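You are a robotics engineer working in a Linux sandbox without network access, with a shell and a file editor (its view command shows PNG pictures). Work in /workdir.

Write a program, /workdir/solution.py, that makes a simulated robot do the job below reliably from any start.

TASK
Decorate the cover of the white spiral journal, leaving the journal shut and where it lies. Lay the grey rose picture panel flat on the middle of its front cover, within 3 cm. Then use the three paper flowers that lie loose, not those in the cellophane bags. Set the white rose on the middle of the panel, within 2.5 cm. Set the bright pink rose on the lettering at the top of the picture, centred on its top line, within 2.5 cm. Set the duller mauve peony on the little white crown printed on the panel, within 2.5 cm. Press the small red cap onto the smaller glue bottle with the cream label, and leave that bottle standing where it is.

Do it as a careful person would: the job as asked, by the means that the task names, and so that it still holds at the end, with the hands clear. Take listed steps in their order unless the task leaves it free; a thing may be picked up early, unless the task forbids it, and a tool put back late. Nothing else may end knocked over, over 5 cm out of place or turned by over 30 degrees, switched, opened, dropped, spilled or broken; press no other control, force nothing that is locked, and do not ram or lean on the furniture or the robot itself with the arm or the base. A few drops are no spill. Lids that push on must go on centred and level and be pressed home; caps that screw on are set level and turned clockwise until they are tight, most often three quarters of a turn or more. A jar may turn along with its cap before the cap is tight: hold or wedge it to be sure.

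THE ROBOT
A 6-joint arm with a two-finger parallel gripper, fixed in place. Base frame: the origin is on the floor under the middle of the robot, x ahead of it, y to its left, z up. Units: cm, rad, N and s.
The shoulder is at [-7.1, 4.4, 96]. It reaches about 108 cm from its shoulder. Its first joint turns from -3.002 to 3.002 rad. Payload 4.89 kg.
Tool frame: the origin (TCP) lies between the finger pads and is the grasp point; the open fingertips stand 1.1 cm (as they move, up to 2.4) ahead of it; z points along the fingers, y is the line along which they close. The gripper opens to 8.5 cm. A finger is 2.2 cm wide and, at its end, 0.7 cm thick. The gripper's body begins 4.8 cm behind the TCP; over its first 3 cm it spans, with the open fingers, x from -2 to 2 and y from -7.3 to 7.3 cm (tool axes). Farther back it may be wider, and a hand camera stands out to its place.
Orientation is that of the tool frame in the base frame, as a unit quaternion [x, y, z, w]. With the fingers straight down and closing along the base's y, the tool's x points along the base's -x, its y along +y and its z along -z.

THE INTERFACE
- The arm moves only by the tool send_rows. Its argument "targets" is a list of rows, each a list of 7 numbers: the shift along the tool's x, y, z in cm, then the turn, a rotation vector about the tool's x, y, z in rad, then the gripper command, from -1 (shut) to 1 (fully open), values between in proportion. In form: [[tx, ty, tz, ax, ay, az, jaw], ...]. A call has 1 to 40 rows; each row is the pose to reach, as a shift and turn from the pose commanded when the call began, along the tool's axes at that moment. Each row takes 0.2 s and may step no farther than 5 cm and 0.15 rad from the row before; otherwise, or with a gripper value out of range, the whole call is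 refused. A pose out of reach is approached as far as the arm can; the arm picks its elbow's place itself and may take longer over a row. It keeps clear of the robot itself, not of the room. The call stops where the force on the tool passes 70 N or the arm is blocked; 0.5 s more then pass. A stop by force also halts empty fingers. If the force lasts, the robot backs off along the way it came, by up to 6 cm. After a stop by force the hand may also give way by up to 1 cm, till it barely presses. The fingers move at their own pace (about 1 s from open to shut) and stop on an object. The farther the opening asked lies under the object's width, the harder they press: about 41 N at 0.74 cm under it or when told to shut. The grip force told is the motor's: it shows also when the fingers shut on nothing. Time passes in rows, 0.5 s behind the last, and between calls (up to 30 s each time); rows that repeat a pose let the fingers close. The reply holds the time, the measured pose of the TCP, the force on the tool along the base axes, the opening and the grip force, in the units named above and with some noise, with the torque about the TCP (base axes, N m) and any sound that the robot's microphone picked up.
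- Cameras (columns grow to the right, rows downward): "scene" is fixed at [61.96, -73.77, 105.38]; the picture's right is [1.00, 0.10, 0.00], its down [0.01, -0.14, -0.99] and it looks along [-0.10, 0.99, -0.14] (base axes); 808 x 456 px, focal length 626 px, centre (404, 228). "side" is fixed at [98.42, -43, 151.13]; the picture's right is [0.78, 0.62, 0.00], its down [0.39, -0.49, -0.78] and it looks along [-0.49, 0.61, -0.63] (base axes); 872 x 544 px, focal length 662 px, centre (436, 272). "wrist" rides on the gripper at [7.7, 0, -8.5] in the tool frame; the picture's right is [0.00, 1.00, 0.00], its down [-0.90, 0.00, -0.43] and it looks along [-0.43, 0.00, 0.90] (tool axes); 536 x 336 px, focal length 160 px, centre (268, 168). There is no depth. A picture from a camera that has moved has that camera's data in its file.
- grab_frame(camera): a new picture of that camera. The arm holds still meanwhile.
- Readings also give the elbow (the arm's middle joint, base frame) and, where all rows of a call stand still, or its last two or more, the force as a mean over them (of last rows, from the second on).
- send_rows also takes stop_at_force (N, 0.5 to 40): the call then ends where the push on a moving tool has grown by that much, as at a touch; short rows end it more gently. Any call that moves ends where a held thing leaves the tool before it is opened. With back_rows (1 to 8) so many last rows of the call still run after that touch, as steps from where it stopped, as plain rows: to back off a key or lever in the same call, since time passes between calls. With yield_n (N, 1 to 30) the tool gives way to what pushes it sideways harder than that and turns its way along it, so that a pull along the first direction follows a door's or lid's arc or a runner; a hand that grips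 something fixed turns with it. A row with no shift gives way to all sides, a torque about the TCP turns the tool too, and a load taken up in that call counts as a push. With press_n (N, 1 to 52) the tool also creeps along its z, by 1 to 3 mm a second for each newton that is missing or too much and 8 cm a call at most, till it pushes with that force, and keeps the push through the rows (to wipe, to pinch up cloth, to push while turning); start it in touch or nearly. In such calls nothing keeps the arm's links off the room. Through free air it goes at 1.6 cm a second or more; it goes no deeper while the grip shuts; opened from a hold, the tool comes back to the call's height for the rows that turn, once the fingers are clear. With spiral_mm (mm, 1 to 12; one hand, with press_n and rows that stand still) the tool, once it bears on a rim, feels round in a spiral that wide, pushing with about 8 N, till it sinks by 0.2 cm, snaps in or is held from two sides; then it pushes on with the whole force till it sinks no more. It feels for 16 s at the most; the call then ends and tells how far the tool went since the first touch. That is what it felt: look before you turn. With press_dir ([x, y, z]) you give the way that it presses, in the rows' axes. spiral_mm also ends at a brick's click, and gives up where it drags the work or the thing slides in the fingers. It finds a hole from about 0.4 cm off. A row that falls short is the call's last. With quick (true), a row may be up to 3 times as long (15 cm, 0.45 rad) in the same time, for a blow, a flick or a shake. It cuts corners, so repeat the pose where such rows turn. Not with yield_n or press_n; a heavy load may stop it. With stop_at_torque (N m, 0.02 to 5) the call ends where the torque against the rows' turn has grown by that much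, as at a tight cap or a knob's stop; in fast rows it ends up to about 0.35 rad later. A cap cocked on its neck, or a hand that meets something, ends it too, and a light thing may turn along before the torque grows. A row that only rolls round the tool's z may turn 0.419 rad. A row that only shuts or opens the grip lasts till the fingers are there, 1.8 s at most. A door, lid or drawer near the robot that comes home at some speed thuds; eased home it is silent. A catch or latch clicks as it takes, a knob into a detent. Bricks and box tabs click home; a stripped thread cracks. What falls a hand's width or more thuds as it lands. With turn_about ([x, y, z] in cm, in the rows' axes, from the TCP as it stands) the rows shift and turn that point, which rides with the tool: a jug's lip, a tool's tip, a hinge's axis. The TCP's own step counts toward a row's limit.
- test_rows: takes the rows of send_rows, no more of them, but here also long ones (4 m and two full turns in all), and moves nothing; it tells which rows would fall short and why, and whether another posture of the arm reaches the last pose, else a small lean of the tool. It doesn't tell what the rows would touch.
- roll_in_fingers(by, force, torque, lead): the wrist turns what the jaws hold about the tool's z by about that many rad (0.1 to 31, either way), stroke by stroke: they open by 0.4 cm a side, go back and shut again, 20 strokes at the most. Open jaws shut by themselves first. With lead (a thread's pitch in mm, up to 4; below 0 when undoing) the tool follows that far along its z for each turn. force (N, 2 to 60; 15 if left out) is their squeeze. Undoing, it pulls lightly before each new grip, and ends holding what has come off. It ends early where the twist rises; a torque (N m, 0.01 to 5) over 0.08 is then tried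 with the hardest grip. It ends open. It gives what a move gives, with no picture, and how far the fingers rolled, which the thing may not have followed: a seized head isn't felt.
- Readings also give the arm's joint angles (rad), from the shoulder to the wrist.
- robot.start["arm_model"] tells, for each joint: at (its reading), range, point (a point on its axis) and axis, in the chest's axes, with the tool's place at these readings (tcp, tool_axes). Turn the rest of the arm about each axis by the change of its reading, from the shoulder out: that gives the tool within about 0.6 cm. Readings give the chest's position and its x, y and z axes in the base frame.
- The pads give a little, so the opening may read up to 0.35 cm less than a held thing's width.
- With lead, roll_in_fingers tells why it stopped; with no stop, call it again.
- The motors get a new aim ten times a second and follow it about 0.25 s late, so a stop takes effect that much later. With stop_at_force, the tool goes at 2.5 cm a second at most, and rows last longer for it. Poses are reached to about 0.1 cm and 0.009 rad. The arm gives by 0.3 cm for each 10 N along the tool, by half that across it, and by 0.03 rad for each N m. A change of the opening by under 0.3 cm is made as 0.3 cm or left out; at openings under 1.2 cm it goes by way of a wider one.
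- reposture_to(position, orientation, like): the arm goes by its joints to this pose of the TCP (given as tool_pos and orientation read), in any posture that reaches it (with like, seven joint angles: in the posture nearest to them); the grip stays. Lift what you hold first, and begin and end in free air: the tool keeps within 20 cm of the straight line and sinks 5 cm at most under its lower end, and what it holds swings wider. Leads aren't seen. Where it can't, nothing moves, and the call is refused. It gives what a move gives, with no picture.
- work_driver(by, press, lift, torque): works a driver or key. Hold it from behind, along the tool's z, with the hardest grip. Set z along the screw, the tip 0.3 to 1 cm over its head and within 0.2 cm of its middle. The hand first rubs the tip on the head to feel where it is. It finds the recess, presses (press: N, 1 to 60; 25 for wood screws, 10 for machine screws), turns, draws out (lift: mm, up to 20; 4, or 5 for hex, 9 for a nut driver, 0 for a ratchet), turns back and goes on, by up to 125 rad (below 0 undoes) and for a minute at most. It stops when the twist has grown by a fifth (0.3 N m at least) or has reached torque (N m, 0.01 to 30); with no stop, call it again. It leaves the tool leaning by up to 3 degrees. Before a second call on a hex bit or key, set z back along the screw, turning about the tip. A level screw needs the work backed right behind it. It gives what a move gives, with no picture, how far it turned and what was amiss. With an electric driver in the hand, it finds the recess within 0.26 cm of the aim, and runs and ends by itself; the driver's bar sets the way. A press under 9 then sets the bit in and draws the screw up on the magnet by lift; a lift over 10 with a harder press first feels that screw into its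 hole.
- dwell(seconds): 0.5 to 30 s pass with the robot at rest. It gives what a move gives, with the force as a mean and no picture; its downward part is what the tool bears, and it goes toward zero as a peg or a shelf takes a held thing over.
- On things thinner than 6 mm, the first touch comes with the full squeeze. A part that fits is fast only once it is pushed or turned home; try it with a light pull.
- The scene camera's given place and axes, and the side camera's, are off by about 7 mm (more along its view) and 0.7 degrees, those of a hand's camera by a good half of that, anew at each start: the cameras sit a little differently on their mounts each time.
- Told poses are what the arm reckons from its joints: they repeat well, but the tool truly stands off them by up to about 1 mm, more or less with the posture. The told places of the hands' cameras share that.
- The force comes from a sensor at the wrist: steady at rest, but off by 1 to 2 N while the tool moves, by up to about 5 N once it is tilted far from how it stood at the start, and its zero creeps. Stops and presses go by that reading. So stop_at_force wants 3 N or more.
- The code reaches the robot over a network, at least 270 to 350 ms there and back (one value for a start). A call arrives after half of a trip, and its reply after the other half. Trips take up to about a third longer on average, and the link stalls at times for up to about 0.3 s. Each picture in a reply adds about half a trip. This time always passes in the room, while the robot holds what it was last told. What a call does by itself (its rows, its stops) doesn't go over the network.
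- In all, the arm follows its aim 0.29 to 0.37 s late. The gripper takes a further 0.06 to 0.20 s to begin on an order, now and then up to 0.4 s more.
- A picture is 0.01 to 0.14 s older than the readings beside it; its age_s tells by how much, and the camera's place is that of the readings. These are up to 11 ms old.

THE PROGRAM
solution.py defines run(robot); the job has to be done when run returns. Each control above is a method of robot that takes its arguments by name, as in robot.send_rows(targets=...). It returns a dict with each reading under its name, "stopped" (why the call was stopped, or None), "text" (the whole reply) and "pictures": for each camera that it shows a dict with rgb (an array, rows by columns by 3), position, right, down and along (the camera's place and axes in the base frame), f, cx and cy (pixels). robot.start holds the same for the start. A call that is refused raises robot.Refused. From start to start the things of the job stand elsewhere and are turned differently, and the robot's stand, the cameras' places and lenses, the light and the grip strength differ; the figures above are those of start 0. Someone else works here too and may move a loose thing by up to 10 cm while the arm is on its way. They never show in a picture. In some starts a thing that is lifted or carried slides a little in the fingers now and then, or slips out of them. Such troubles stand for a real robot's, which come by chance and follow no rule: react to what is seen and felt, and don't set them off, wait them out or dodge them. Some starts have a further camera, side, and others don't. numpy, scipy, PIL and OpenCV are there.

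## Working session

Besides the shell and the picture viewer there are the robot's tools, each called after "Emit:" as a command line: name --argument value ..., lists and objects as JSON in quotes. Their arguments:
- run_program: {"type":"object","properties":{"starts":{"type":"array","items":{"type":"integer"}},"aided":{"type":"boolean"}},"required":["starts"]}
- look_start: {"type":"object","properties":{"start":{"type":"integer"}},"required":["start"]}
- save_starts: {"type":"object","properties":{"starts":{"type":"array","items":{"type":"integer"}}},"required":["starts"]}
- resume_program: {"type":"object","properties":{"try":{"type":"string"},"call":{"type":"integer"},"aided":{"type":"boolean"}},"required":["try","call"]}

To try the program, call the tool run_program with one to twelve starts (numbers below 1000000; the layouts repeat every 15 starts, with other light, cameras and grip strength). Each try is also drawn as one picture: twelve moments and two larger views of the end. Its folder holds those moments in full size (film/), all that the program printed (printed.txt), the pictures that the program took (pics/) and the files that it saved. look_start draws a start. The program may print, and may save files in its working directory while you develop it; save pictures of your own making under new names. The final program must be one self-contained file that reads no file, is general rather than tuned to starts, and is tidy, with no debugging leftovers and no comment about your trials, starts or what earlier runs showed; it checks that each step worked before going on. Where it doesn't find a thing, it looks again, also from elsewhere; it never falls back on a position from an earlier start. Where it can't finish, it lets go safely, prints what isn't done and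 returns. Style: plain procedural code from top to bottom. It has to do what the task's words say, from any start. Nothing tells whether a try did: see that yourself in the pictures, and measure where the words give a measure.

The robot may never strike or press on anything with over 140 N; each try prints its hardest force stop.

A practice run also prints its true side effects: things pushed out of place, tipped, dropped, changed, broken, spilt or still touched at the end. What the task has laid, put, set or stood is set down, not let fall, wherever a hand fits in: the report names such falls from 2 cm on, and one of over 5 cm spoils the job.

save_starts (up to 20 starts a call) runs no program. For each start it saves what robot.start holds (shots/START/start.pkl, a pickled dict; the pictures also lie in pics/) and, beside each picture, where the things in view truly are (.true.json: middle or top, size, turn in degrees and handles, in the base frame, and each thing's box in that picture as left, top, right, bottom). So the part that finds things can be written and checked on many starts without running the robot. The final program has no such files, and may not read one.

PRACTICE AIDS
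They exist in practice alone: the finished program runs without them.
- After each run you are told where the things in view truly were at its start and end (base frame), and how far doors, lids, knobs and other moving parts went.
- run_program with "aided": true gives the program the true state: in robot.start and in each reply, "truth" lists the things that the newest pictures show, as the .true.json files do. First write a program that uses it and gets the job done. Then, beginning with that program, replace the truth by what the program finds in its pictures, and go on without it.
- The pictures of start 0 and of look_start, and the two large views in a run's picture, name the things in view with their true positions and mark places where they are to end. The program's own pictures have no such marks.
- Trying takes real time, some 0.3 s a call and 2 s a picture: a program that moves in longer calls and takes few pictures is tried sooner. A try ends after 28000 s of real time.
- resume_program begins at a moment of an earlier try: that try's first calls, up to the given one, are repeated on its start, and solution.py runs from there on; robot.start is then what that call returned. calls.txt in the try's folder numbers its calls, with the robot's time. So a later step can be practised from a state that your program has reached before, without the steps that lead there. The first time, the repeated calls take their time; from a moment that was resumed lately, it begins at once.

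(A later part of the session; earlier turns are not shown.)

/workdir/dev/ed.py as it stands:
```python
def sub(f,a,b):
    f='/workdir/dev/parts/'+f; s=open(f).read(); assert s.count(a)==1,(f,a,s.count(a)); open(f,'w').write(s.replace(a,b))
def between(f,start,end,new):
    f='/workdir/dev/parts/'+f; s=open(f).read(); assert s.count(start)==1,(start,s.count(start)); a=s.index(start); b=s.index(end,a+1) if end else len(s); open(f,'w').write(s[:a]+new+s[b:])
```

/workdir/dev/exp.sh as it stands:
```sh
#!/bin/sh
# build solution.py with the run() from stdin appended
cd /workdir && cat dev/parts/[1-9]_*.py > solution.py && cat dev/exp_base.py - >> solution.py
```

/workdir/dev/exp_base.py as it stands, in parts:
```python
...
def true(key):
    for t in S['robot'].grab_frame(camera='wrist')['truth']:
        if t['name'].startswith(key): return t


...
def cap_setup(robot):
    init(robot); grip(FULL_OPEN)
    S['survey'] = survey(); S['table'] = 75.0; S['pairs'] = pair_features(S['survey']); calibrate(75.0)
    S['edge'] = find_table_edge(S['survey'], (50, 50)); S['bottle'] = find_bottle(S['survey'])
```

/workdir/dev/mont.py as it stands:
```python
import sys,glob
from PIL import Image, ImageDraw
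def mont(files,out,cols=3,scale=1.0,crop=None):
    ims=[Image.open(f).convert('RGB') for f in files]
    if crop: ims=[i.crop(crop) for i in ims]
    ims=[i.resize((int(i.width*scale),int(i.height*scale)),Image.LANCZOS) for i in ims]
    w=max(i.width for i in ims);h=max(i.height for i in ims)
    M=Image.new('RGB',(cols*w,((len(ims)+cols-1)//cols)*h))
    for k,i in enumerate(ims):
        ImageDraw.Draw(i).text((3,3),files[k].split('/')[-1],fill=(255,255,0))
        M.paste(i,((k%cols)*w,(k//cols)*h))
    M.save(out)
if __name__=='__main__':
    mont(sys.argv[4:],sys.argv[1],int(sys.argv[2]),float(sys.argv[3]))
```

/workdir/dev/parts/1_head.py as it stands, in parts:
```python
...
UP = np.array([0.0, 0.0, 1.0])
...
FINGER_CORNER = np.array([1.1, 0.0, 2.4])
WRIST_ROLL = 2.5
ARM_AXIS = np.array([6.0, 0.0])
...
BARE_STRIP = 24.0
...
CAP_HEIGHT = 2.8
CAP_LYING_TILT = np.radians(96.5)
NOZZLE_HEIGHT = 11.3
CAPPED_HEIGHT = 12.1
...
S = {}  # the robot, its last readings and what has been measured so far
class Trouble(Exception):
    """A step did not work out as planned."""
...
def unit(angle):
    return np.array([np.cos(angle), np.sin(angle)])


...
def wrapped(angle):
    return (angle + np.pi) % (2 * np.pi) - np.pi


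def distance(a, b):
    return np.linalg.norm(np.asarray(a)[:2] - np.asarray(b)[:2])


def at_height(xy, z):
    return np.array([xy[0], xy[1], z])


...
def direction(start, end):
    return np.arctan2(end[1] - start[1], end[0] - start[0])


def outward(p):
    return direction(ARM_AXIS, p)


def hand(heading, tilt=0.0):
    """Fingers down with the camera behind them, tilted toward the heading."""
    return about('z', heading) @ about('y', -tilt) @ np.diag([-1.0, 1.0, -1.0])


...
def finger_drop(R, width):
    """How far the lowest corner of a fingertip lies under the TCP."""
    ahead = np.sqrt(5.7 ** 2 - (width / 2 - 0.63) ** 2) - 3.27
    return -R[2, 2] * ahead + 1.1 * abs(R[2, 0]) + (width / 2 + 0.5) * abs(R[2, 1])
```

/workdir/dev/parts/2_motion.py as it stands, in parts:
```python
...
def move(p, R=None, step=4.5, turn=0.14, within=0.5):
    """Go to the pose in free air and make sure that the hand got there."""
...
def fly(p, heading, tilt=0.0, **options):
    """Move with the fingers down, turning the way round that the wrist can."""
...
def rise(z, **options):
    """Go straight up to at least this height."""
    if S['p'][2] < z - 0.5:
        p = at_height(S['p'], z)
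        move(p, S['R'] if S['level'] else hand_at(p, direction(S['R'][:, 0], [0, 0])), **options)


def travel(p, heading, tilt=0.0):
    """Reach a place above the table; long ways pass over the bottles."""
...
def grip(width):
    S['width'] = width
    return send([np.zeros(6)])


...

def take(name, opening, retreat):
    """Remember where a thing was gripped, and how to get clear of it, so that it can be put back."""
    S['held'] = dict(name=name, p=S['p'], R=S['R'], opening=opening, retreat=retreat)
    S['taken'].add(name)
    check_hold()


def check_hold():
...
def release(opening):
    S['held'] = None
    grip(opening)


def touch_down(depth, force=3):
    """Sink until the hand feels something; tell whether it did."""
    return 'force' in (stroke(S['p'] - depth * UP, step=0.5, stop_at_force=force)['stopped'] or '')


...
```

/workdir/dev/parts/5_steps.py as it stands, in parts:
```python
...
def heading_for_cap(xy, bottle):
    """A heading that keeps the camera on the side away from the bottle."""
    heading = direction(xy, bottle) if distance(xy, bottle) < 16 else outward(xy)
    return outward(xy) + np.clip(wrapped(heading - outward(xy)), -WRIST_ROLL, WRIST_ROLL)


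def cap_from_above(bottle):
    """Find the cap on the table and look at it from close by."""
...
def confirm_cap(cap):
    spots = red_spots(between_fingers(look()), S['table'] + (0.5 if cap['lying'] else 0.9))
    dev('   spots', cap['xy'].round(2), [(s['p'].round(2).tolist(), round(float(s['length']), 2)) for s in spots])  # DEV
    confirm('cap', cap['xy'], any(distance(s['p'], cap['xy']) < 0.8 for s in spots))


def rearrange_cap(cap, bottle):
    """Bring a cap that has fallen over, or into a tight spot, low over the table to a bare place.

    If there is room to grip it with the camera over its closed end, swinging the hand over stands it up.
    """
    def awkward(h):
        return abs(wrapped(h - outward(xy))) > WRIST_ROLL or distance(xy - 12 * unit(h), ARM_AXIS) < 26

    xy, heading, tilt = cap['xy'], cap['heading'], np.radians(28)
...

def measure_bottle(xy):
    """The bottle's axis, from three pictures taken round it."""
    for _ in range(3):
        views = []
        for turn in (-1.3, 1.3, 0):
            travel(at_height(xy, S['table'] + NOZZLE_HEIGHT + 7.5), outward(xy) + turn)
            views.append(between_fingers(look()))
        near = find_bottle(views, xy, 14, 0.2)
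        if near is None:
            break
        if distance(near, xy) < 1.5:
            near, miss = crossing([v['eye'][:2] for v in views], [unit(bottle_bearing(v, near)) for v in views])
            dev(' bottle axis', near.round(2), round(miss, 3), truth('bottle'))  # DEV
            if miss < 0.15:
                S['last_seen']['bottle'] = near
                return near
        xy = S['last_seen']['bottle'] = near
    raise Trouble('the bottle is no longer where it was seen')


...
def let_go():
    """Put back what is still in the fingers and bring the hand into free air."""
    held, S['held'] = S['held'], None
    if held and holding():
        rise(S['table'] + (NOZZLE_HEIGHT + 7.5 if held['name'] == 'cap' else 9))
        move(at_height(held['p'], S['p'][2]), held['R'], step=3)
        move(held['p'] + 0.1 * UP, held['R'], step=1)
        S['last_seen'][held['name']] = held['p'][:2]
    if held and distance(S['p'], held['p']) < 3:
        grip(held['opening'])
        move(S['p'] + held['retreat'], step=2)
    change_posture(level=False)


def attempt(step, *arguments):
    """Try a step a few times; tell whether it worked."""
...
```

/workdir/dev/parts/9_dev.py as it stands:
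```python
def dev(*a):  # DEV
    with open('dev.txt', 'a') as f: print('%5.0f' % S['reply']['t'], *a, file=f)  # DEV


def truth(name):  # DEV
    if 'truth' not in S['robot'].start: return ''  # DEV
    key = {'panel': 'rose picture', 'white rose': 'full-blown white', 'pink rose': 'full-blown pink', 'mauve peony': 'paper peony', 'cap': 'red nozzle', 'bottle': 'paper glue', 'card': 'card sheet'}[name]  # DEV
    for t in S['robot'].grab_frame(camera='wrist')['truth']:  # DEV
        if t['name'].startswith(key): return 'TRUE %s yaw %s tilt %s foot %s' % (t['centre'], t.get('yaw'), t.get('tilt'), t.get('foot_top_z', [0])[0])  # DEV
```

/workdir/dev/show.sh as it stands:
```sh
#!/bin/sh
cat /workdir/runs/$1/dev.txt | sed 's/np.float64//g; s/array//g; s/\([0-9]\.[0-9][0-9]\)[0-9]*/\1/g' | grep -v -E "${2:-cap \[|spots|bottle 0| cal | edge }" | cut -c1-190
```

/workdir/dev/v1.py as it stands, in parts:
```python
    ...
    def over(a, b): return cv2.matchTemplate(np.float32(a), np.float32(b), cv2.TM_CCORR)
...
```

Emit:
resume_program --try "053_start1000" --call 604 --aided true

```text
start 1000: the program ran to its end; ended at 958 s after 3 calls; force stops 1, the hardest at 90 N; side effects: tacky glue is still touched; picture: runs/054_start1000/film.png
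truly, at the start (base frame, cm): rose picture panel middle [46.0, 54.0, 75.1], turned -90.0 degrees; front of the white journal top [96.0, 21.2, 77.0], turned -90.0 degrees; full-blown white paper rose middle [82.9, 37.5, 76.0], turned -90.0 degrees; full-blown pink paper rose middle [83.7, 40.8, 76.0], turned -90.0 degrees; back of the picture panel, along its top edge top [51.4, 54.0, 75.0], turned 90.0 degrees; paper peony middle [60.4, 40.8, 76.0], turned -90.0 degrees; lower right corner of the picture panel top [42.4, 51.2, 75.1], turned -90.0 degrees; paper glue bottle middle [37.5, -8.1, 80.6], turned 132.0 degrees
truly, at the end (base frame, cm): rose picture panel middle [95.8, 21.4, 77.1], turned -90.0 degrees; front of the white journal top [96.0, 21.2, 77.0], turned -90.0 degrees; full-blown white paper rose middle [96.3, 21.2, 78.0], turned -124.0 degrees; full-blown pink paper rose middle [101.2, 21.6, 78.0], turned 179.0 degrees; back of the picture panel, along its top edge top [101.2, 21.4, 77.0], turned 90.0 degrees; paper peony middle [93.3, 17.1, 78.0], turned -71.0 degrees; lower right corner of the picture panel top [92.2, 18.6, 77.2], turned -90.0 degrees; paper glue bottle middle [37.5, -8.1, 80.6], turned 132.0 degrees; red nozzle cap middle [52.3, -14.7, 75.4], turned -18.0 degrees; bone folder middle [59.5, -43.3, 75.2], turned 82.0 degrees; tacky glue bottle middle [72.4, -28.1, 81.6], turned 86.0 degrees; small pale pink paper rose middle [71.6, -5.1, 75.9], turned 89.0 degrees; ivory paper rosebud middle [70.6, -2.6, 75.7], turned -12.0 degrees; pencil middle [57.5, -62.0, 75.4], turned -87.0 degrees; small pale pink paper rose middle [75.0, -6.2, 75.9], turned 96.0 degrees; pale pink paper rosebud middle [73.9, -4.2, 75.8], turned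 155.0 degrees
truly, parts that move: white journal cover turns from 0 (shut) to 180 (open) degrees: -0 at the start, -0 to -0 on the way, -0 at the end; first chipboard page of the white journal turns from 0 (shut) to 180 (open) degrees: -0 at the start, -0 to -0 on the way, -0 at the end; second chipboard page of the white journal turns from 0 (shut) to 180 (open) degrees: -0 at the start, -0 to -0 on the way, -0 at the end; third chipboard page of the white journal turns from 0 (shut) to 180 (open) degrees: -0 at the start, -0 to -0 on the way, -0 at the end; fourth chipboard page of the white journal turns from 0 (shut) to 180 (open) degrees: -0 at the start, -0 to -0 on the way, -0 at the end; fifth chipboard page of the white journal turns from 0 (shut) to 180 (open) degrees: -0 at the start, -0 to -0 on the way, -0 at the end
t: 956.8
tool_pos: [43.82, -27.13, 79.8]
orientation: [0.011, 0.825, 0.014, -0.565]
contact_force: [1.7, -1.0, 2.3]
moment: [0.01, -0.17, -0.21]
gripper_width: 0.75
grip_force: 0.1
joint angles: [-0.637, 0.853, 0.0, 1.457, 1.176, 2.122, -0.253]
elbow: [32.1, -18.49, 124.0]
joints allow a turn about the tool's z of: [3.316, -2.793]
the wrist leant on something, up to 16 N
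chest position: [-0.03, 0.01, 96.02]
chest axes: [[1.0, 0.0, 0.0005], [0.0, 1.0, -0.0002], [-0.0005, 0.0002, 1.0]]
hardest press of base, trunk or arm so far: 79 N
stops so far: 2, the hardest at 90 N
```

Emit:
resume_program --try "053_start1000" --call 456 --aided true

```text
start 1000: the program ran to its end; ended at 740 s after 3 calls; force stops 0; side effects: tacky glue is still touched; picture: runs/055_start1000/film.png
truly, at the start (base frame, cm): rose picture panel middle [46.0, 54.0, 75.1], turned -90.0 degrees; front of the white journal top [96.0, 21.2, 77.0], turned -90.0 degrees; full-blown white paper rose middle [82.9, 37.5, 76.0], turned -90.0 degrees; full-blown pink paper rose middle [83.7, 40.8, 76.0], turned -90.0 degrees; back of the picture panel, along its top edge top [51.4, 54.0, 75.0], turned 90.0 degrees; paper peony middle [60.4, 40.8, 76.0], turned -90.0 degrees; lower right corner of the picture panel top [42.4, 51.2, 75.1], turned -90.0 degrees; paper glue bottle middle [37.5, -8.1, 80.6], turned 132.0 degrees
truly, at the end (base frame, cm): rose picture panel middle [95.8, 21.4, 77.1], turned -90.0 degrees; front of the white journal top [96.0, 21.2, 77.0], turned -90.0 degrees; full-blown white paper rose middle [96.3, 21.2, 78.0], turned -124.0 degrees; full-blown pink paper rose middle [101.2, 21.6, 78.0], turned 179.0 degrees; back of the picture panel, along its top edge top [101.2, 21.4, 77.0], turned 90.0 degrees; paper peony middle [93.3, 17.1, 78.0], turned -71.0 degrees; lower right corner of the picture panel top [92.2, 18.6, 77.2], turned -90.0 degrees; paper glue bottle middle [37.5, -8.1, 80.6], turned 132.0 degrees; red nozzle cap middle [52.3, -14.7, 75.4], turned -18.0 degrees; bone folder middle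 [59.5, -43.3, 75.2], turned 82.0 degrees; tacky glue bottle middle [72.5, -28.1, 81.6], turned 85.0 degrees; small pale pink paper rose middle [71.6, -5.1, 75.9], turned 89.0 degrees; ivory paper rosebud middle [70.6, -2.6, 75.7], turned -12.0 degrees; small pale pink paper rose middle [75.0, -6.2, 75.9], turned 96.0 degrees; pale pink paper rosebud middle [73.9, -4.2, 75.8], turned 155.0 degrees; small pale pink paper rose middle [72.8, -2.2, 75.9], turned -120.0 degrees
truly, parts that move: white journal cover turns from 0 (shut) to 180 (open) degrees: -0 at the start, -0 to -0 on the way, -0 at the end; first chipboard page of the white journal turns from 0 (shut) to 180 (open) degrees: -0 at the start, -0 to -0 on the way, -0 at the end; second chipboard page of the white journal turns from 0 (shut) to 180 (open) degrees: -0 at the start, -0 to -0 on the way, -0 at the end; third chipboard page of the white journal turns from 0 (shut) to 180 (open) degrees: -0 at the start, -0 to -0 on the way, -0 at the end; fourth chipboard page of the white journal turns from 0 (shut) to 180 (open) degrees: -0 at the start, -0 to -0 on the way, -0 at the end; fifth chipboard page of the white journal turns from 0 (shut) to 180 (open) degrees: -0 at the start, -0 to -0 on the way, -0 at the end
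t: 738.3
tool_pos: [44.49, -26.48, 79.18]
orientation: [0.019, 0.833, 0.003, -0.553]
contact_force: [1.8, -1.2, 1.2]
moment: [0.01, 0.02, -0.23]
gripper_width: 0.85
grip_force: 0.1
joint angles: [-0.621, 0.853, 0.0, 1.463, 1.213, 2.114, -0.237]
elbow: [32.4, -18.09, 124.0]
joints allow a turn about the tool's z of: [3.142, -2.793]
the wrist leant on something, up to 59 N
chest position: [-0.15, 0.07, 95.99]
chest axes: [[1.0, 0.0, 0.0017], [0.0, 1.0, -0.0006], [-0.0017, 0.0006, 1.0]]
hardest press of base, trunk or arm so far: 59 N
```

```bash
cd /workdir/dev; ls ../runs | tail -2; F=""; for R in $(ls ../runs | tail -2); do F="$F $(ls ../runs/$R/pics/*_scene.png | tail -1) $(ls ../runs/$R/pics/*_side.png | tail -1)"; done; echo $F; python3 mont.py m.png 2 1.0 $F
```

```text
054_start1000
055_start1000
../runs/054_start1000/pics/663_scene.png ../runs/054_start1000/pics/664_side.png ../runs/055_start1000/pics/510_scene.png ../runs/055_start1000/pics/511_side.png
```

View /workdir/dev/m.png

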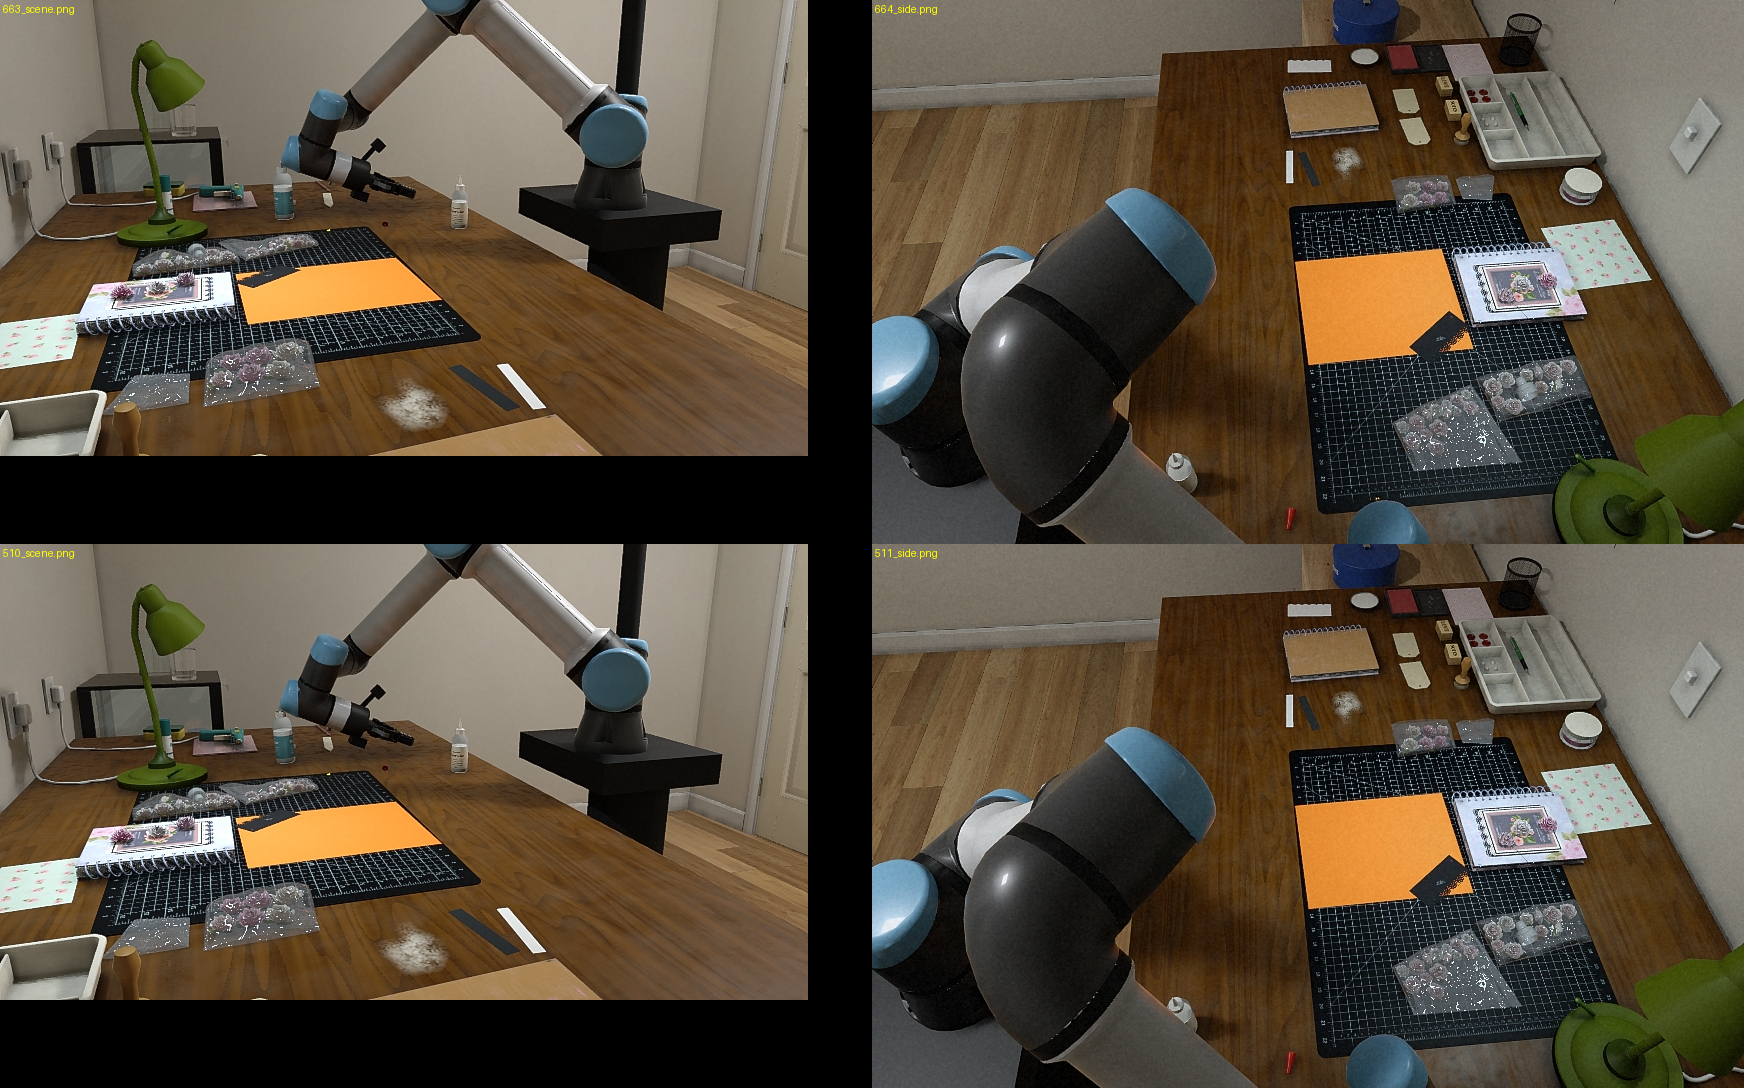

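```bash
cd /workdir/dev; sh show.sh 053_start1000 '^ *[0-9]+   cap \[| bottle ' | cut -c1-190 | awk '$1>600 && $1<960'; awk '($2>608 && $2<640)' ../runs/053_start1000/calls.txt | tr '\n' '|'; cat exp_slip.py | head -40
```

```text
  604  cap at {'xy': ([ 52.12, -14.26]), 'z': (75.15), 'lying': np.True_, 'heading': (1.35)} TRUE [51.9, -14.4, 75.4] yaw -17.0 tilt 96 foot 74.4
  609    spots [ 52.13 -14.27] [([51.98, -14.41, 75.5], 2.86)]
  620    hold cap [ 52.2  -13.96  77.9 ] 1.2 21.2 TRUE [52.1, -14.4, 75.5] yaw -16.0 tilt 97 foot 74.5
  627 STOP [ 44.44 -26.26  78.56] 0.8 0.1 stopped in row 10: the held thing left the tool; the commanded pose is now the measured one
  637    LOST cap [ 44.45 -26.28  78.56] 0.4 0.0 TRUE [46.3, -26.2, 75.4] yaw -133.0 tilt 96 foot 74.7
  637 TROUBLE the cap is not in the fingers
  678  capped None TRUE [46.3, -26.2, 75.4] yaw -133.0 tilt 96 foot 74.7 TRUE [37.5, -8.1, 80.6] yaw 132.0 tilt 0 foot 75.0
  709  cap at {'xy': ([ 46.54 , -26.14]), 'z': (75.35), 'lying': np.True_, 'heading': (0.77)} TRUE [46.3, -26.2, 75.4] yaw -133.0 tilt 96 foot 74.7
  715    spots [ 46.54 -26.15] [([46.47, -26.18, 75.5], 2.75)]
  726    hold cap [ 46.8  -25.96  77.83] 1.27 21.0 TRUE [46.4, -26.3, 75.5] yaw -92.0 tilt 96 foot 74.7
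  736    hold cap [ 44.32 -26.27  78.56] 1.2 19.1 TRUE [43.9, -26.2, 76.2] yaw -116.0 tilt 98 foot 75.2
  740 STOP [ 44.4  -26.25  78.63] 1.2 19.3 stopped in row 13: the arm was blocked; the commanded pose is now the measured one
  740 TROUBLE the hand was stopped: stopped in row 13: the arm was blocked; the commanded pose is now the measured one
  750 STOP [ 46.8  -25.96  93.55] 0.68 0.0 stopped in row 1: the held thing left the tool; the commanded pose is now the measured one
  774  capped None TRUE [45.8, -32.2, 75.4] yaw 90.0 tilt 96 foot 74.7 TRUE [37.5, -8.1, 80.6] yaw 132.0 tilt 0 foot 75.0
  805  cap at {'xy': ([ 45.86 , -32.10]), 'z': (75.28), 'lying': np.True_, 'heading': (1.55)} TRUE [45.8, -32.2, 75.4] yaw 90.0 tilt 96 foot 74.7
  812    spots [ 45.87 -32.1 ] [([45.89, -32.19, 75.5], 2.89)]
  824    hold cap [ 45.89 -31.8   77.9 ] 1.15 17.8 TRUE [45.9, -32.1, 75.5] yaw 27.0 tilt 97 foot 74.6
  834    hold cap [ 44.29 -32.08  78.67] 1.15 20.6 TRUE [44.0, -32.1, 76.2] yaw -65.0 tilt 97 foot 75.3
  842    hold cap [ 44.29 -32.03  78.6 ] 1.15 20.7 TRUE [42.0, -32.0, 79.2] yaw -165.0 tilt 1 foot 77.7
  844  set [ 44.3  -32.03  77.65] [1.5, -1.7, 2.5] 1.91 TRUE [35.8, -26.0, 75.4] yaw -155.0 tilt 96 foot 74.4
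  847  open TRUE [35.8, -26.0, 75.4] yaw -155.0 tilt 96 foot 74.4
  849  open TRUE [35.8, -26.0, 75.4] yaw -155.0 tilt 96 foot 74.4
  851  left TRUE [35.8, -26.0, 75.4] yaw -155.0 tilt 96 foot 74.4
  869  cap at {'xy': ([ 35.73, -25.95]), 'z': (74.96), 'lying': np.True_, 'heading': (2.04)} TRUE [35.8, -26.0, 75.4] yaw -155.0 tilt 96 foot 74.4
  875    spots [ 35.74 -25.95] [([35.54, -26.0, 75.5], 3.03)]
  886    hold cap [ 35.6  -26.07  77.76] 2.85 38.1 TRUE [35.7, -25.9, 75.4] yaw -156.0 tilt 96 foot 74.4
  897    hold cap [ 44.29 -26.28  78.47] 2.85 38.7 TRUE [44.3, -26.5, 76.1] yaw 88.0 tilt 96 foot 75.1
  903    hold cap [ 44.3  -26.28  78.47] 2.85 37.9 TRUE [44.3, -26.5, 76.1] yaw 88.0 tilt 95 foot 75.1
  904  set [ 44.31 -26.21  77.82] [0.7, -0.4, 1.4] 2.66 TRUE [44.3, -26.4, 75.4] yaw 88.0 tilt 96 foot 74.4
  907  open TRUE [44.3, -26.4, 75.5] yaw 88.0 tilt 96 foot 74.5
  909  open TRUE [44.4, -26.4, 75.4] yaw 86.0 tilt 96 foot 74.4
  911  left TRUE [44.4, -26.4, 75.4] yaw 86.0 tilt 96 foot 74.4
  926  cap at {'xy': ([ 44.72, -26.54]), 'z': (75.30), 'lying': np.True_, 'heading': (0.00)} TRUE [44.4, -26.4, 75.4] yaw 86.0 tilt 96 foot 74.4
  931    spots [ 44.73 -26.55] [([44.54, -26.57, 75.5], 2.83)]
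  943    hold cap [ 45.07 -26.57  77.76] 1.35 22.2 TRUE [44.4, -26.5, 75.4] yaw 84.0 tilt 96 foot 74.4
  951    hold cap [ 44.27 -26.48  78.49] 1.35 22.0 TRUE [43.6, -26.4, 76.1] yaw 83.0 tilt 97 foot 75.1
  956 STOP [ 44.84 -26.97  79.23] 1.35 22.0 stopped in row 1: the arm was blocked (hand on something outside); the commanded pose is now the measured one
  956 TROUBLE the hand was stopped: stopped in row 1: the arm was blocked (hand on something outside); the commanded pose is now the measured one
372 608.8 s send_rows|373 609.0 s grab_frame|374 611.8 s send_rows|375 612.9 s send_rows|376 614.5 s send_rows|377 616.0 s send_rows|378 617.3 s send_rows|379 618.7 s send_rows|380 620.0 s send_rows|381 620.3 s grab_frame|382 621.6 s send_rows|383 624.3 s send_rows|384 627.2 s send_rows|385 628.5 s send_rows|386 629.9 s send_rows|387 631.2 s send_rows|388 633.0 s send_rows|389 634.4 s send_rows|390 635.7 s send_rows|391 637.1 s send_rows|392 637.3 s grab_frame|393 638.8 s send_rows|def run(robot):
    init(robot)
    real_move = move
    attempt(study_table)
    bx = S['bottle']
    table = TABLE
    at = S['edge'] + table[min(table, key=lambda k: distance(k, bx))] - 6
    state = dict(done=False)

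    def slipping(p, R=None, step=4.5, turn=0.14, within=0.5):
        if not state['done'] and S['held'] and p[0] > at:
            state['done'] = True
            k = (at - S['p'][0]) / (p[0] - S['p'][0])
            Rk = S['R'] @ Rotation.from_rotvec(k * remaining(p, R)[1]).as_matrix()
            real_move(S['p'] + k * (p - S['p']), Rk, step, turn, within)
            grip(6); stroke(S["p"] - 7 * S["R"][:, 2] * [1, 1, 0], step=4); grip(0)
            check_hold()
        real_move(p, R, step, turn, within)
    globals()['move'] = slipping
    for _ in range(3):
        try:
            let_go(); lay_panel(); print('laid'); break
        except Trouble as t: print(t)
    attempt(withdraw)
```

```bash
cd /workdir/dev; cp -r parts parts_bak_055; python3 - <<'E'
from ed import *
between('5_steps.py', 'def rearrange_cap', 'def measure_bottle', '''def pinch_cap_rim(cap, heading, tilt):
    """Take the cap at its wide end with the lowest corners of the tilted fingertips, and lift it just clear."""
    R = hand(heading, tilt)
    rim = cap['xy'] + cap['lying'] * CAP_RIM * np.cos(heading - cap['heading']) * unit(heading)
    p = at_height(rim, S['table']) - R @ FINGER_CORNER
    travel(at_height(p, S['table'] + 15.5), heading, tilt)
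    move(p + 3 * UP, R, step=2, within=0.1)
    confirm_cap(cap)
    touch_down(3.3)
    move(S['p'] + 0.17 * UP)
    grip(1.8)
    grip(0.9)
    take('cap', 4, -4 * R[:, 2], 0)
    move(S['p'] + 0.7 * UP)


def put_cap_down():
    check_hold()
    touch_down(2.2)
    dev(' set', S['p'], S['reply']['contact_force'], finger_drop(S['R'], 1.3), truth('cap'))  # DEV
    move(S['p'] + 0.15 * UP)
    for opening in (1.6, 4):
        release(opening)
    move(S['p'] - 5 * S['R'][:, 2], step=1.5)
    dev(' left', truth('cap'))  # DEV


def shift_cap(cap, bottle):
    """Bring the cap low over the table to a bare place beside the bottle, crosswise to the arm."""
    def awkward(h):
        return abs(wrapped(h - outward(xy))) > WRIST_ROLL or distance(xy - 12 * unit(h), ARM_AXIS) < 26

    xy, tilt = cap['xy'], np.radians(28)
    heading = min(cap['heading'] + np.arange(4) * np.pi / 2,
                  key=lambda h: (awkward(h), abs(wrapped(h - direction(xy, bottle)))))
    pinch_cap_rim(cap, heading, tilt)
    y = bottle[1] + np.copysign(CAP_ROOM + 3, xy[1] - bottle[1])
    x = max(S['edge'] + 16, ARM_AXIS[0] + np.sqrt(max(42 ** 2 - y ** 2, 0)))
    move(np.array([max(S['p'][0], x - 4), y, S['p'][2]]), step=1.5)
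    place = np.array([x, y, S['p'][2]])
    headings = outward(place) + heading - cap['heading'] + np.array([-0.5, 0.5]) * np.pi
    fly(place, min(headings, key=lambda h: (awkward(h), abs(wrapped(h - heading)))), tilt, step=1.5)
    put_cap_down()


def stand_cap_up(cap):
    """Grip the lying cap with the hand leaning over its tip, and swing the hand over."""
    tilt = np.radians(45)
    pinch_cap_rim(cap, cap['heading'], tilt)
    move(S['p'], hand(cap['heading'], tilt - CAP_LYING_TILT))
    put_cap_down()


def pick_cap(bottle):
    """Take the cap by its top; if it has fallen over or into a tight spot, put that right first."""
    for _ in range(6):
        cap = cap_from_above(bottle)
        xy, gap, radius = cap['xy'], distance(cap['xy'], bottle), distance(cap['xy'], ARM_AXIS)
        crosswise = abs(np.cos(cap['heading'] - outward(xy))) < 0.4
        if not cap['lying'] and gap > 5 and radius > 30:
            break
        if cap['lying'] and crosswise and gap > CAP_ROOM and radius > 37 and 10 < xy[0] - S['edge'] < BARE_STRIP:
            stand_cap_up(cap)
        else:
            shift_cap(cap, bottle)
    else:
        raise Trouble('the cap would not stand up')
    for height in (3.5, 0):
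        move(at_height(xy, S['table'] + CAP_HEIGHT + height), hand(heading_for_cap(xy, bottle)), step=2, within=0.08)
        confirm_cap(cap)
    grip(1.7)
    grip(0)
    take('cap', 4, 4 * UP, NOZZLE_HEIGHT + 7.5)


''')
sub('1_head.py', "CAP_LYING_TILT = np.radians(96.5)\n", "CAP_RIM = 1.05\nCAP_LYING_TILT = np.radians(96.5)\nCAP_ROOM = 19.0\n")
sub('2_motion.py', '''def take(name, opening, retreat):
    """Remember where a thing was gripped, and how to get clear of it, so that it can be put back."""
    S['held'] = dict(name=name, p=S['p'], R=S['R'], opening=opening, retreat=retreat)
''', '''def take(name, opening, retreat, height=9):
    """Remember where a thing was gripped, at what height to bring it back there and how to get clear of it."""
    S['held'] = dict(name=name, p=S['p'], R=S['R'], opening=opening, retreat=retreat, height=height)
''')
sub('5_steps.py', "rise(S['table'] + (NOZZLE_HEIGHT + 7.5 if held['name'] == 'cap' else 9))", "rise(S['table'] + held['height'])")
E
cat > exp_cap.py <<'E'
def run(robot):
    cap_setup(robot)
    rng = np.random.default_rng(int(abs(robot.start['tool_pos'][0] * 100)))
    bottle = np.array(true('paper glue')['centre'][:2]) if false_truth() else measure_bottle(S['bottle'])
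    ok = attempt(pick_cap, bottle)
    for trial in range(TRIALS):
        if not ok: break
        while True:
            xy = bottle + rng.uniform(9, 20) * unit(rng.uniform(-np.pi, np.pi))
            h = outward(xy) + rng.uniform(-2.3, 2.3)
            if S['edge'] + 8 < xy[0] < S['edge'] + 30 and distance(xy, ARM_AXIS) > 33 and distance(xy + 16 * unit(h), ARM_AXIS) > 30 \
                    and min(distance(xy + k * unit(h), bottle) for k in range(-10, 16)) > 8.5: break
        try:
            rise(94, step=2); check_hold()
            fly(at_height(xy, 94), h, step=2); check_hold()
            move(at_height(xy, 79), hand(h), step=2); check_hold()
            move(at_height(xy, 78.4), hand(h, -0.75))
            release(4); move(S['p'] - 6 * S['R'][:, 2]); S['last_seen']['cap'] = xy
        except Trouble as t:
            dev('setup trouble', t)
        dev('== trial', trial, 'bottle', bottle.round(1), truth('cap'))
        ok = attempt(pick_cap, bottle)
        dev('== result', ok)
    if ok: print(attempt(cap_bottle))
def false_truth(): return False
TRIALS = 4
E
sh exp.sh < exp_cap.py; python3 -c "import sys; sys.path.insert(0,'/workdir'); import solution"
```

```text
(no output)
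```

Emit:
run_program --starts '[1000,1034,2,1012]' --aided true

```text
start 1000: the program ran to its end; ended at 827 s after 561 calls; force stops 0; side effects: none; picture: runs/056_start1000/film.png
truly, at the start (base frame, cm): rose picture panel middle [46.0, 54.0, 75.1], turned -90.0 degrees; front of the white journal top [96.0, 21.2, 77.0], turned -90.0 degrees; full-blown white paper rose middle [82.9, 37.5, 76.0], turned -90.0 degrees; full-blown pink paper rose middle [83.7, 40.8, 76.0], turned -90.0 degrees; back of the picture panel, along its top edge top [51.4, 54.0, 75.0], turned 90.0 degrees; paper peony middle [60.4, 40.8, 76.0], turned -90.0 degrees; lower right corner of the picture panel top [42.4, 51.2, 75.1], turned -90.0 degrees; paper glue bottle middle [37.5, -8.1, 80.6], turned 132.0 degrees
truly, at the end (base frame, cm): rose picture panel middle [46.0, 54.0, 75.1], turned -90.0 degrees; front of the white journal top [96.0, 21.2, 77.0], turned -90.0 degrees; full-blown white paper rose middle [82.9, 37.5, 76.0], turned -90.0 degrees; full-blown pink paper rose middle [83.7, 40.8, 76.0], turned -90.0 degrees; back of the picture panel, along its top edge top [51.4, 54.0, 75.0], turned 90.0 degrees; paper peony middle [60.4, 40.8, 76.0], turned -90.0 degrees; lower right corner of the picture panel top [42.4, 51.2, 75.1], turned -90.0 degrees; paper glue bottle middle [37.3, -8.2, 80.6], turned 132.0 degrees; red nozzle cap middle [37.3, -8.2, 85.7], turned -165.0 degrees; ivory paper rosebud middle [70.6, -2.6, 75.7], turned -12.0 degrees; small pale pink paper rose middle [71.6, -5.1, 75.9], turned 89.0 degrees; small pale pink paper rose middle [72.8, -2.2, 75.9], turned -120.0 degrees; pale pink paper rosebud middle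 [73.9, -4.2, 75.8], turned 155.0 degrees; tacky glue bottle middle [72.0, -28.0, 81.5], turned 85.0 degrees; small pale pink paper rose middle [74.6, -1.2, 76.4], turned 119.0 degrees; small pale pink paper rose middle [75.0, -6.2, 75.9], turned 96.0 degrees
truly, parts that move: white journal cover turns from 0 (shut) to 180 (open) degrees: -0 at the start, -0 to -0 on the way, -0 at the end; first chipboard page of the white journal turns from 0 (shut) to 180 (open) degrees: -0 at the start, -0 to -0 on the way, -0 at the end; second chipboard page of the white journal turns from 0 (shut) to 180 (open) degrees: -0 at the start, -0 to -0 on the way, -0 at the end; third chipboard page of the white journal turns from 0 (shut) to 180 (open) degrees: -0 at the start, -0 to -0 on the way, -0 at the end; fourth chipboard page of the white journal turns from 0 (shut) to 180 (open) degrees: -0 at the start, -0 to -0 on the way, -0 at the end; fifth chipboard page of the white journal turns from 0 (shut) to 180 (open) degrees: -0 at the start, -0 to -0 on the way, -0 at the end; glue gun switch slides from 0 (shut) to 7 (open) mm: 0 at the start, 0 to 0 on the way, 0 at the end
True

start 1034: the program ran to its end; ended at 863 s after 565 calls; force stops 0; side effects: none; picture: runs/056_start1034/film.png
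truly, at the start (base frame, cm): rose picture panel middle [38.9, 59.9, 75.1], turned -90.0 degrees; front of the white journal top [96.0, 26.2, 77.0], turned -90.0 degrees; full-blown white paper rose middle [82.9, 42.5, 76.0], turned -90.0 degrees; full-blown pink paper rose middle [83.7, 45.8, 76.0], turned -90.0 degrees; back of the picture panel, along its top edge top [44.3, 59.9, 75.0], turned 90.0 degrees; paper peony middle [67.1, 44.8, 76.0], turned -90.0 degrees; lower right corner of the picture panel top [35.3, 57.1, 75.1], turned -90.0 degrees; paper glue bottle middle [40.9, 17.5, 80.6], turned 85.0 degrees
truly, at the end (base frame, cm): rose picture panel middle [38.9, 59.9, 75.1], turned -90.0 degrees; front of the white journal top [96.0, 26.2, 77.0], turned -90.0 degrees; full-blown white paper rose middle [82.9, 42.5, 76.0], turned -90.0 degrees; full-blown pink paper rose middle [83.7, 45.8, 76.0], turned -90.0 degrees; back of the picture panel, along its top edge top [44.3, 59.9, 75.0], turned 90.0 degrees; paper peony middle [67.1, 44.8, 76.0], turned -90.0 degrees; lower right corner of the picture panel top [35.3, 57.1, 75.1], turned -90.0 degrees; paper glue bottle middle [41.0, 17.5, 80.6], turned 85.0 degrees; red nozzle cap middle [41.0, 17.5, 85.7], turned -63.0 degrees; card sheet middle [70.9, 26.1, 75.2], its own corners [[56.7, 36.8, 75.2], [57.2, 14.8, 75.2], [85.2, 15.4, 75.2], [84.6, 37.4, 75.2]], 100% lying open; ivory paper rosebud middle [70.6, 2.4, 75.7], turned -12.0 degrees; small pale pink paper rose middle [72.8, 2.8, 75.9], turned -120.0 degrees; small pale pink paper rose middle [71.6, -0.1, 75.9], turned 89.0 degrees; small pale pink paper rose middle [74.6, 3.8, 76.4], turned 119.0 degrees; pale pink paper rosebud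 middle [73.9, 0.8, 75.8], turned 155.0 degrees; small ivory paper rose middle [76.3, 4.6, 75.8], turned 30.0 degrees
truly, parts that move: white journal cover turns from 0 (shut) to 180 (open) degrees: -0 at the start, -0 to -0 on the way, -0 at the end; second chipboard page of the white journal turns from 0 (shut) to 180 (open) degrees: -0 at the start, -0 to -0 on the way, -0 at the end; third chipboard page of the white journal turns from 0 (shut) to 180 (open) degrees: -0 at the start, -0 to -0 on the way, -0 at the end; fourth chipboard page of the white journal turns from 0 (shut) to 180 (open) degrees: -0 at the start, -0 to -0 on the way, -0 at the end
True

start 2: the program ran to its end; ended at 2675 s after 1755 calls; force stops 0; side effects: none; picture: runs/056_start2/film.png
truly, at the start (base frame, cm): rose picture panel middle [28.0, 51.2, 75.1], turned -90.0 degrees; front of the white journal top [91.0, 21.2, 77.0], turned -90.0 degrees; full-blown white paper rose middle [77.9, 37.5, 76.0], turned -90.0 degrees; full-blown pink paper rose middle [78.7, 40.8, 76.0], turned -90.0 degrees; back of the picture panel, along its top edge top [33.4, 51.2, 75.0], turned 90.0 degrees; paper peony middle [54.1, 40.5, 76.0], turned -90.0 degrees; lower right corner of the picture panel top [24.4, 48.4, 75.1], turned -90.0 degrees; paper glue bottle middle [30.9, -14.9, 80.6], turned -172.0 degrees; white card offcut middle [52.5, 58.0, 75.0], its own corners [[52.2, 63.0, 75.0], [51.5, 53.1, 75.0], [52.9, 53.0, 75.0], [53.6, 62.9, 75.0]], 100% lying open
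truly, at the end (base frame, cm): rose picture panel middle [28.0, 51.2, 75.1], turned -90.0 degrees; front of the white journal top [91.0, 21.2, 77.0], turned -90.0 degrees; full-blown white paper rose middle [77.9, 37.5, 76.0], turned -90.0 degrees; full-blown pink paper rose middle [78.7, 40.8, 76.0], turned -90.0 degrees; back of the picture panel, along its top edge top [33.4, 51.2, 75.0], turned 90.0 degrees; paper peony middle [54.1, 40.5, 76.0], turned -90.0 degrees; lower right corner of the picture panel top [24.4, 48.4, 75.1], turned -90.0 degrees; paper glue bottle middle [30.9, -14.9, 80.6], turned -172.0 degrees; red nozzle cap middle [47.3, 8.1, 75.4], turned 5.0 degrees; ivory paper rosebud middle [65.6, -2.6, 75.7], turned -12.0 degrees; card sheet middle [65.9, 21.1, 75.2], its own corners [[51.7, 31.8, 75.2], [52.2, 9.8, 75.2], [80.2, 10.4, 75.2], [79.6, 32.4, 75.2]], 100% lying open; small pale pink paper rose middle [67.8, -2.2, 75.9], turned -120.0 degrees; small pale pink paper rose middle [66.6, -5.1, 75.9], turned 89.0 degrees; small pale pink paper rose middle [69.6, -1.2, 76.4], turned 119.0 degrees; pale pink paper rosebud middle [68.9, -4.2, 75.8], turned 155.0 degrees; small ivory paper rose middle [71.3, -0.4, 75.8], turned 30.0 degrees
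truly, parts that move: white journal cover turns from 0 (shut) to 180 (open) degrees: -0 at the start, -0 to -0 on the way, -0 at the end; first chipboard page of the white journal turns from 0 (shut) to 180 (open) degrees: -0 at the start, -0 to -0 on the way, -0 at the end; second chipboard page of the white journal turns from 0 (shut) to 180 (open) degrees: -0 at the start, -0 to -0 on the way, -0 at the end; third chipboard page of the white journal turns from 0 (shut) to 180 (open) degrees: -0 at the start, -0 to -0 on the way, -0 at the end; fourth chipboard page of the white journal turns from 0 (shut) to 180 (open) degrees: -0 at the start, -0 to -0 on the way, -0 at the end; fifth chipboard page of the white journal turns from 0 (shut) to 180 (open) degrees: -0 at the start, -0 to -0 on the way, -0 at the end; sixth chipboard page of the white journal turns from 0 (shut) to 180 (open) degrees: -0 at the start, -0 to -0 on the way, -0 at the end; seventh chipboard page of the white journal turns from 0 (shut) to 180 (open) degrees: -0 at the start, -0 to -0 on the way, -0 at the end
Trouble: the cap is not in the fingers
Trouble: the cap is not in the fingers
Trouble: the cap would not stand up
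Trouble: the cap would not stand up
Trouble: the cap would not stand up
Trouble: the cap would not stand up
Trouble: the cap would not stand up
Trouble: the cap would not stand up

start 1012: the program ran to its end; ended at 809 s after 528 calls; force stops 0; side effects: none; picture: runs/056_start1012/film.png
truly, at the start (base frame, cm): rose picture panel middle [40.1, 54.9, 75.1], turned -90.0 degrees; front of the white journal top [96.0, 21.2, 77.0], turned -90.0 degrees; full-blown white paper rose middle [82.9, 37.5, 76.0], turned -90.0 degrees; full-blown pink paper rose middle [83.7, 40.8, 76.0], turned -90.0 degrees; back of the picture panel, along its top edge top [45.5, 54.9, 75.0], turned 90.0 degrees; paper peony middle [92.4, 37.4, 76.0], turned -90.0 degrees; lower right corner of the picture panel top [36.5, 52.1, 75.1], turned -90.0 degrees; paper glue bottle middle [31.0, 13.0, 80.6], turned -178.0 degrees; red nozzle cap middle [49.0, -5.0, 76.4], turned -90.0 degrees; gold stud middle [65.1, -12.9, 75.4], turned -90.0 degrees; small pale pink paper rose middle [71.6, -5.1, 75.9], turned 89.0 degrees; tacky glue bottle middle [72.0, -28.0, 81.5], turned 85.0 degrees; ivory paper rosebud middle [70.6, -2.6, 75.7], turned -12.0 degrees; small pale pink paper rose middle [72.8, -2.2, 75.9], turned -120.0 degrees; pale pink paper rosebud middle [73.9, -4.2, 75.8], turned 155.0 degrees; small pale pink paper rose middle [75.0, -6.2, 75.9], turned 96.0 degrees
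truly, at the end (base frame, cm): rose picture panel middle [40.1, 54.9, 75.1], turned -90.0 degrees; front of the white journal top [96.0, 21.2, 77.0], turned -90.0 degrees; full-blown white paper rose middle [82.9, 37.5, 76.0], turned -90.0 degrees; full-blown pink paper rose middle [83.7, 40.8, 76.0], turned -90.0 degrees; back of the picture panel, along its top edge top [45.5, 54.9, 75.0], turned 90.0 degrees; paper peony middle [92.4, 37.4, 76.0], turned -90.0 degrees; lower right corner of the picture panel top [36.5, 52.1, 75.1], turned -90.0 degrees; paper glue bottle middle [31.0, 13.0, 80.6], turned -178.0 degrees; red nozzle cap middle [31.0, 13.0, 85.7], turned 177.0 degrees
truly, parts that move: white journal cover turns from 0 (shut) to 180 (open) degrees: -0 at the start, -0 to -0 on the way, -0 at the end; first chipboard page of the white journal turns from 0 (shut) to 180 (open) degrees: -0 at the start, -0 to -0 on the way, -0 at the end; second chipboard page of the white journal turns from 0 (shut) to 180 (open) degrees: -0 at the start, -0 to -0 on the way, -0 at the end; third chipboard page of the white journal turns from 0 (shut) to 180 (open) degrees: -0 at the start, -0 to -0 on the way, -0 at the end; fourth chipboard page of the white journal turns from 0 (shut) to 180 (open) degrees: -0 at the start, -0 to -0 on the way, -0 at the end; fifth chipboard page of the white journal turns from 0 (shut) to 180 (open) degrees: -0 at the start, -0 to -0 on the way, -0 at the end
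True
```

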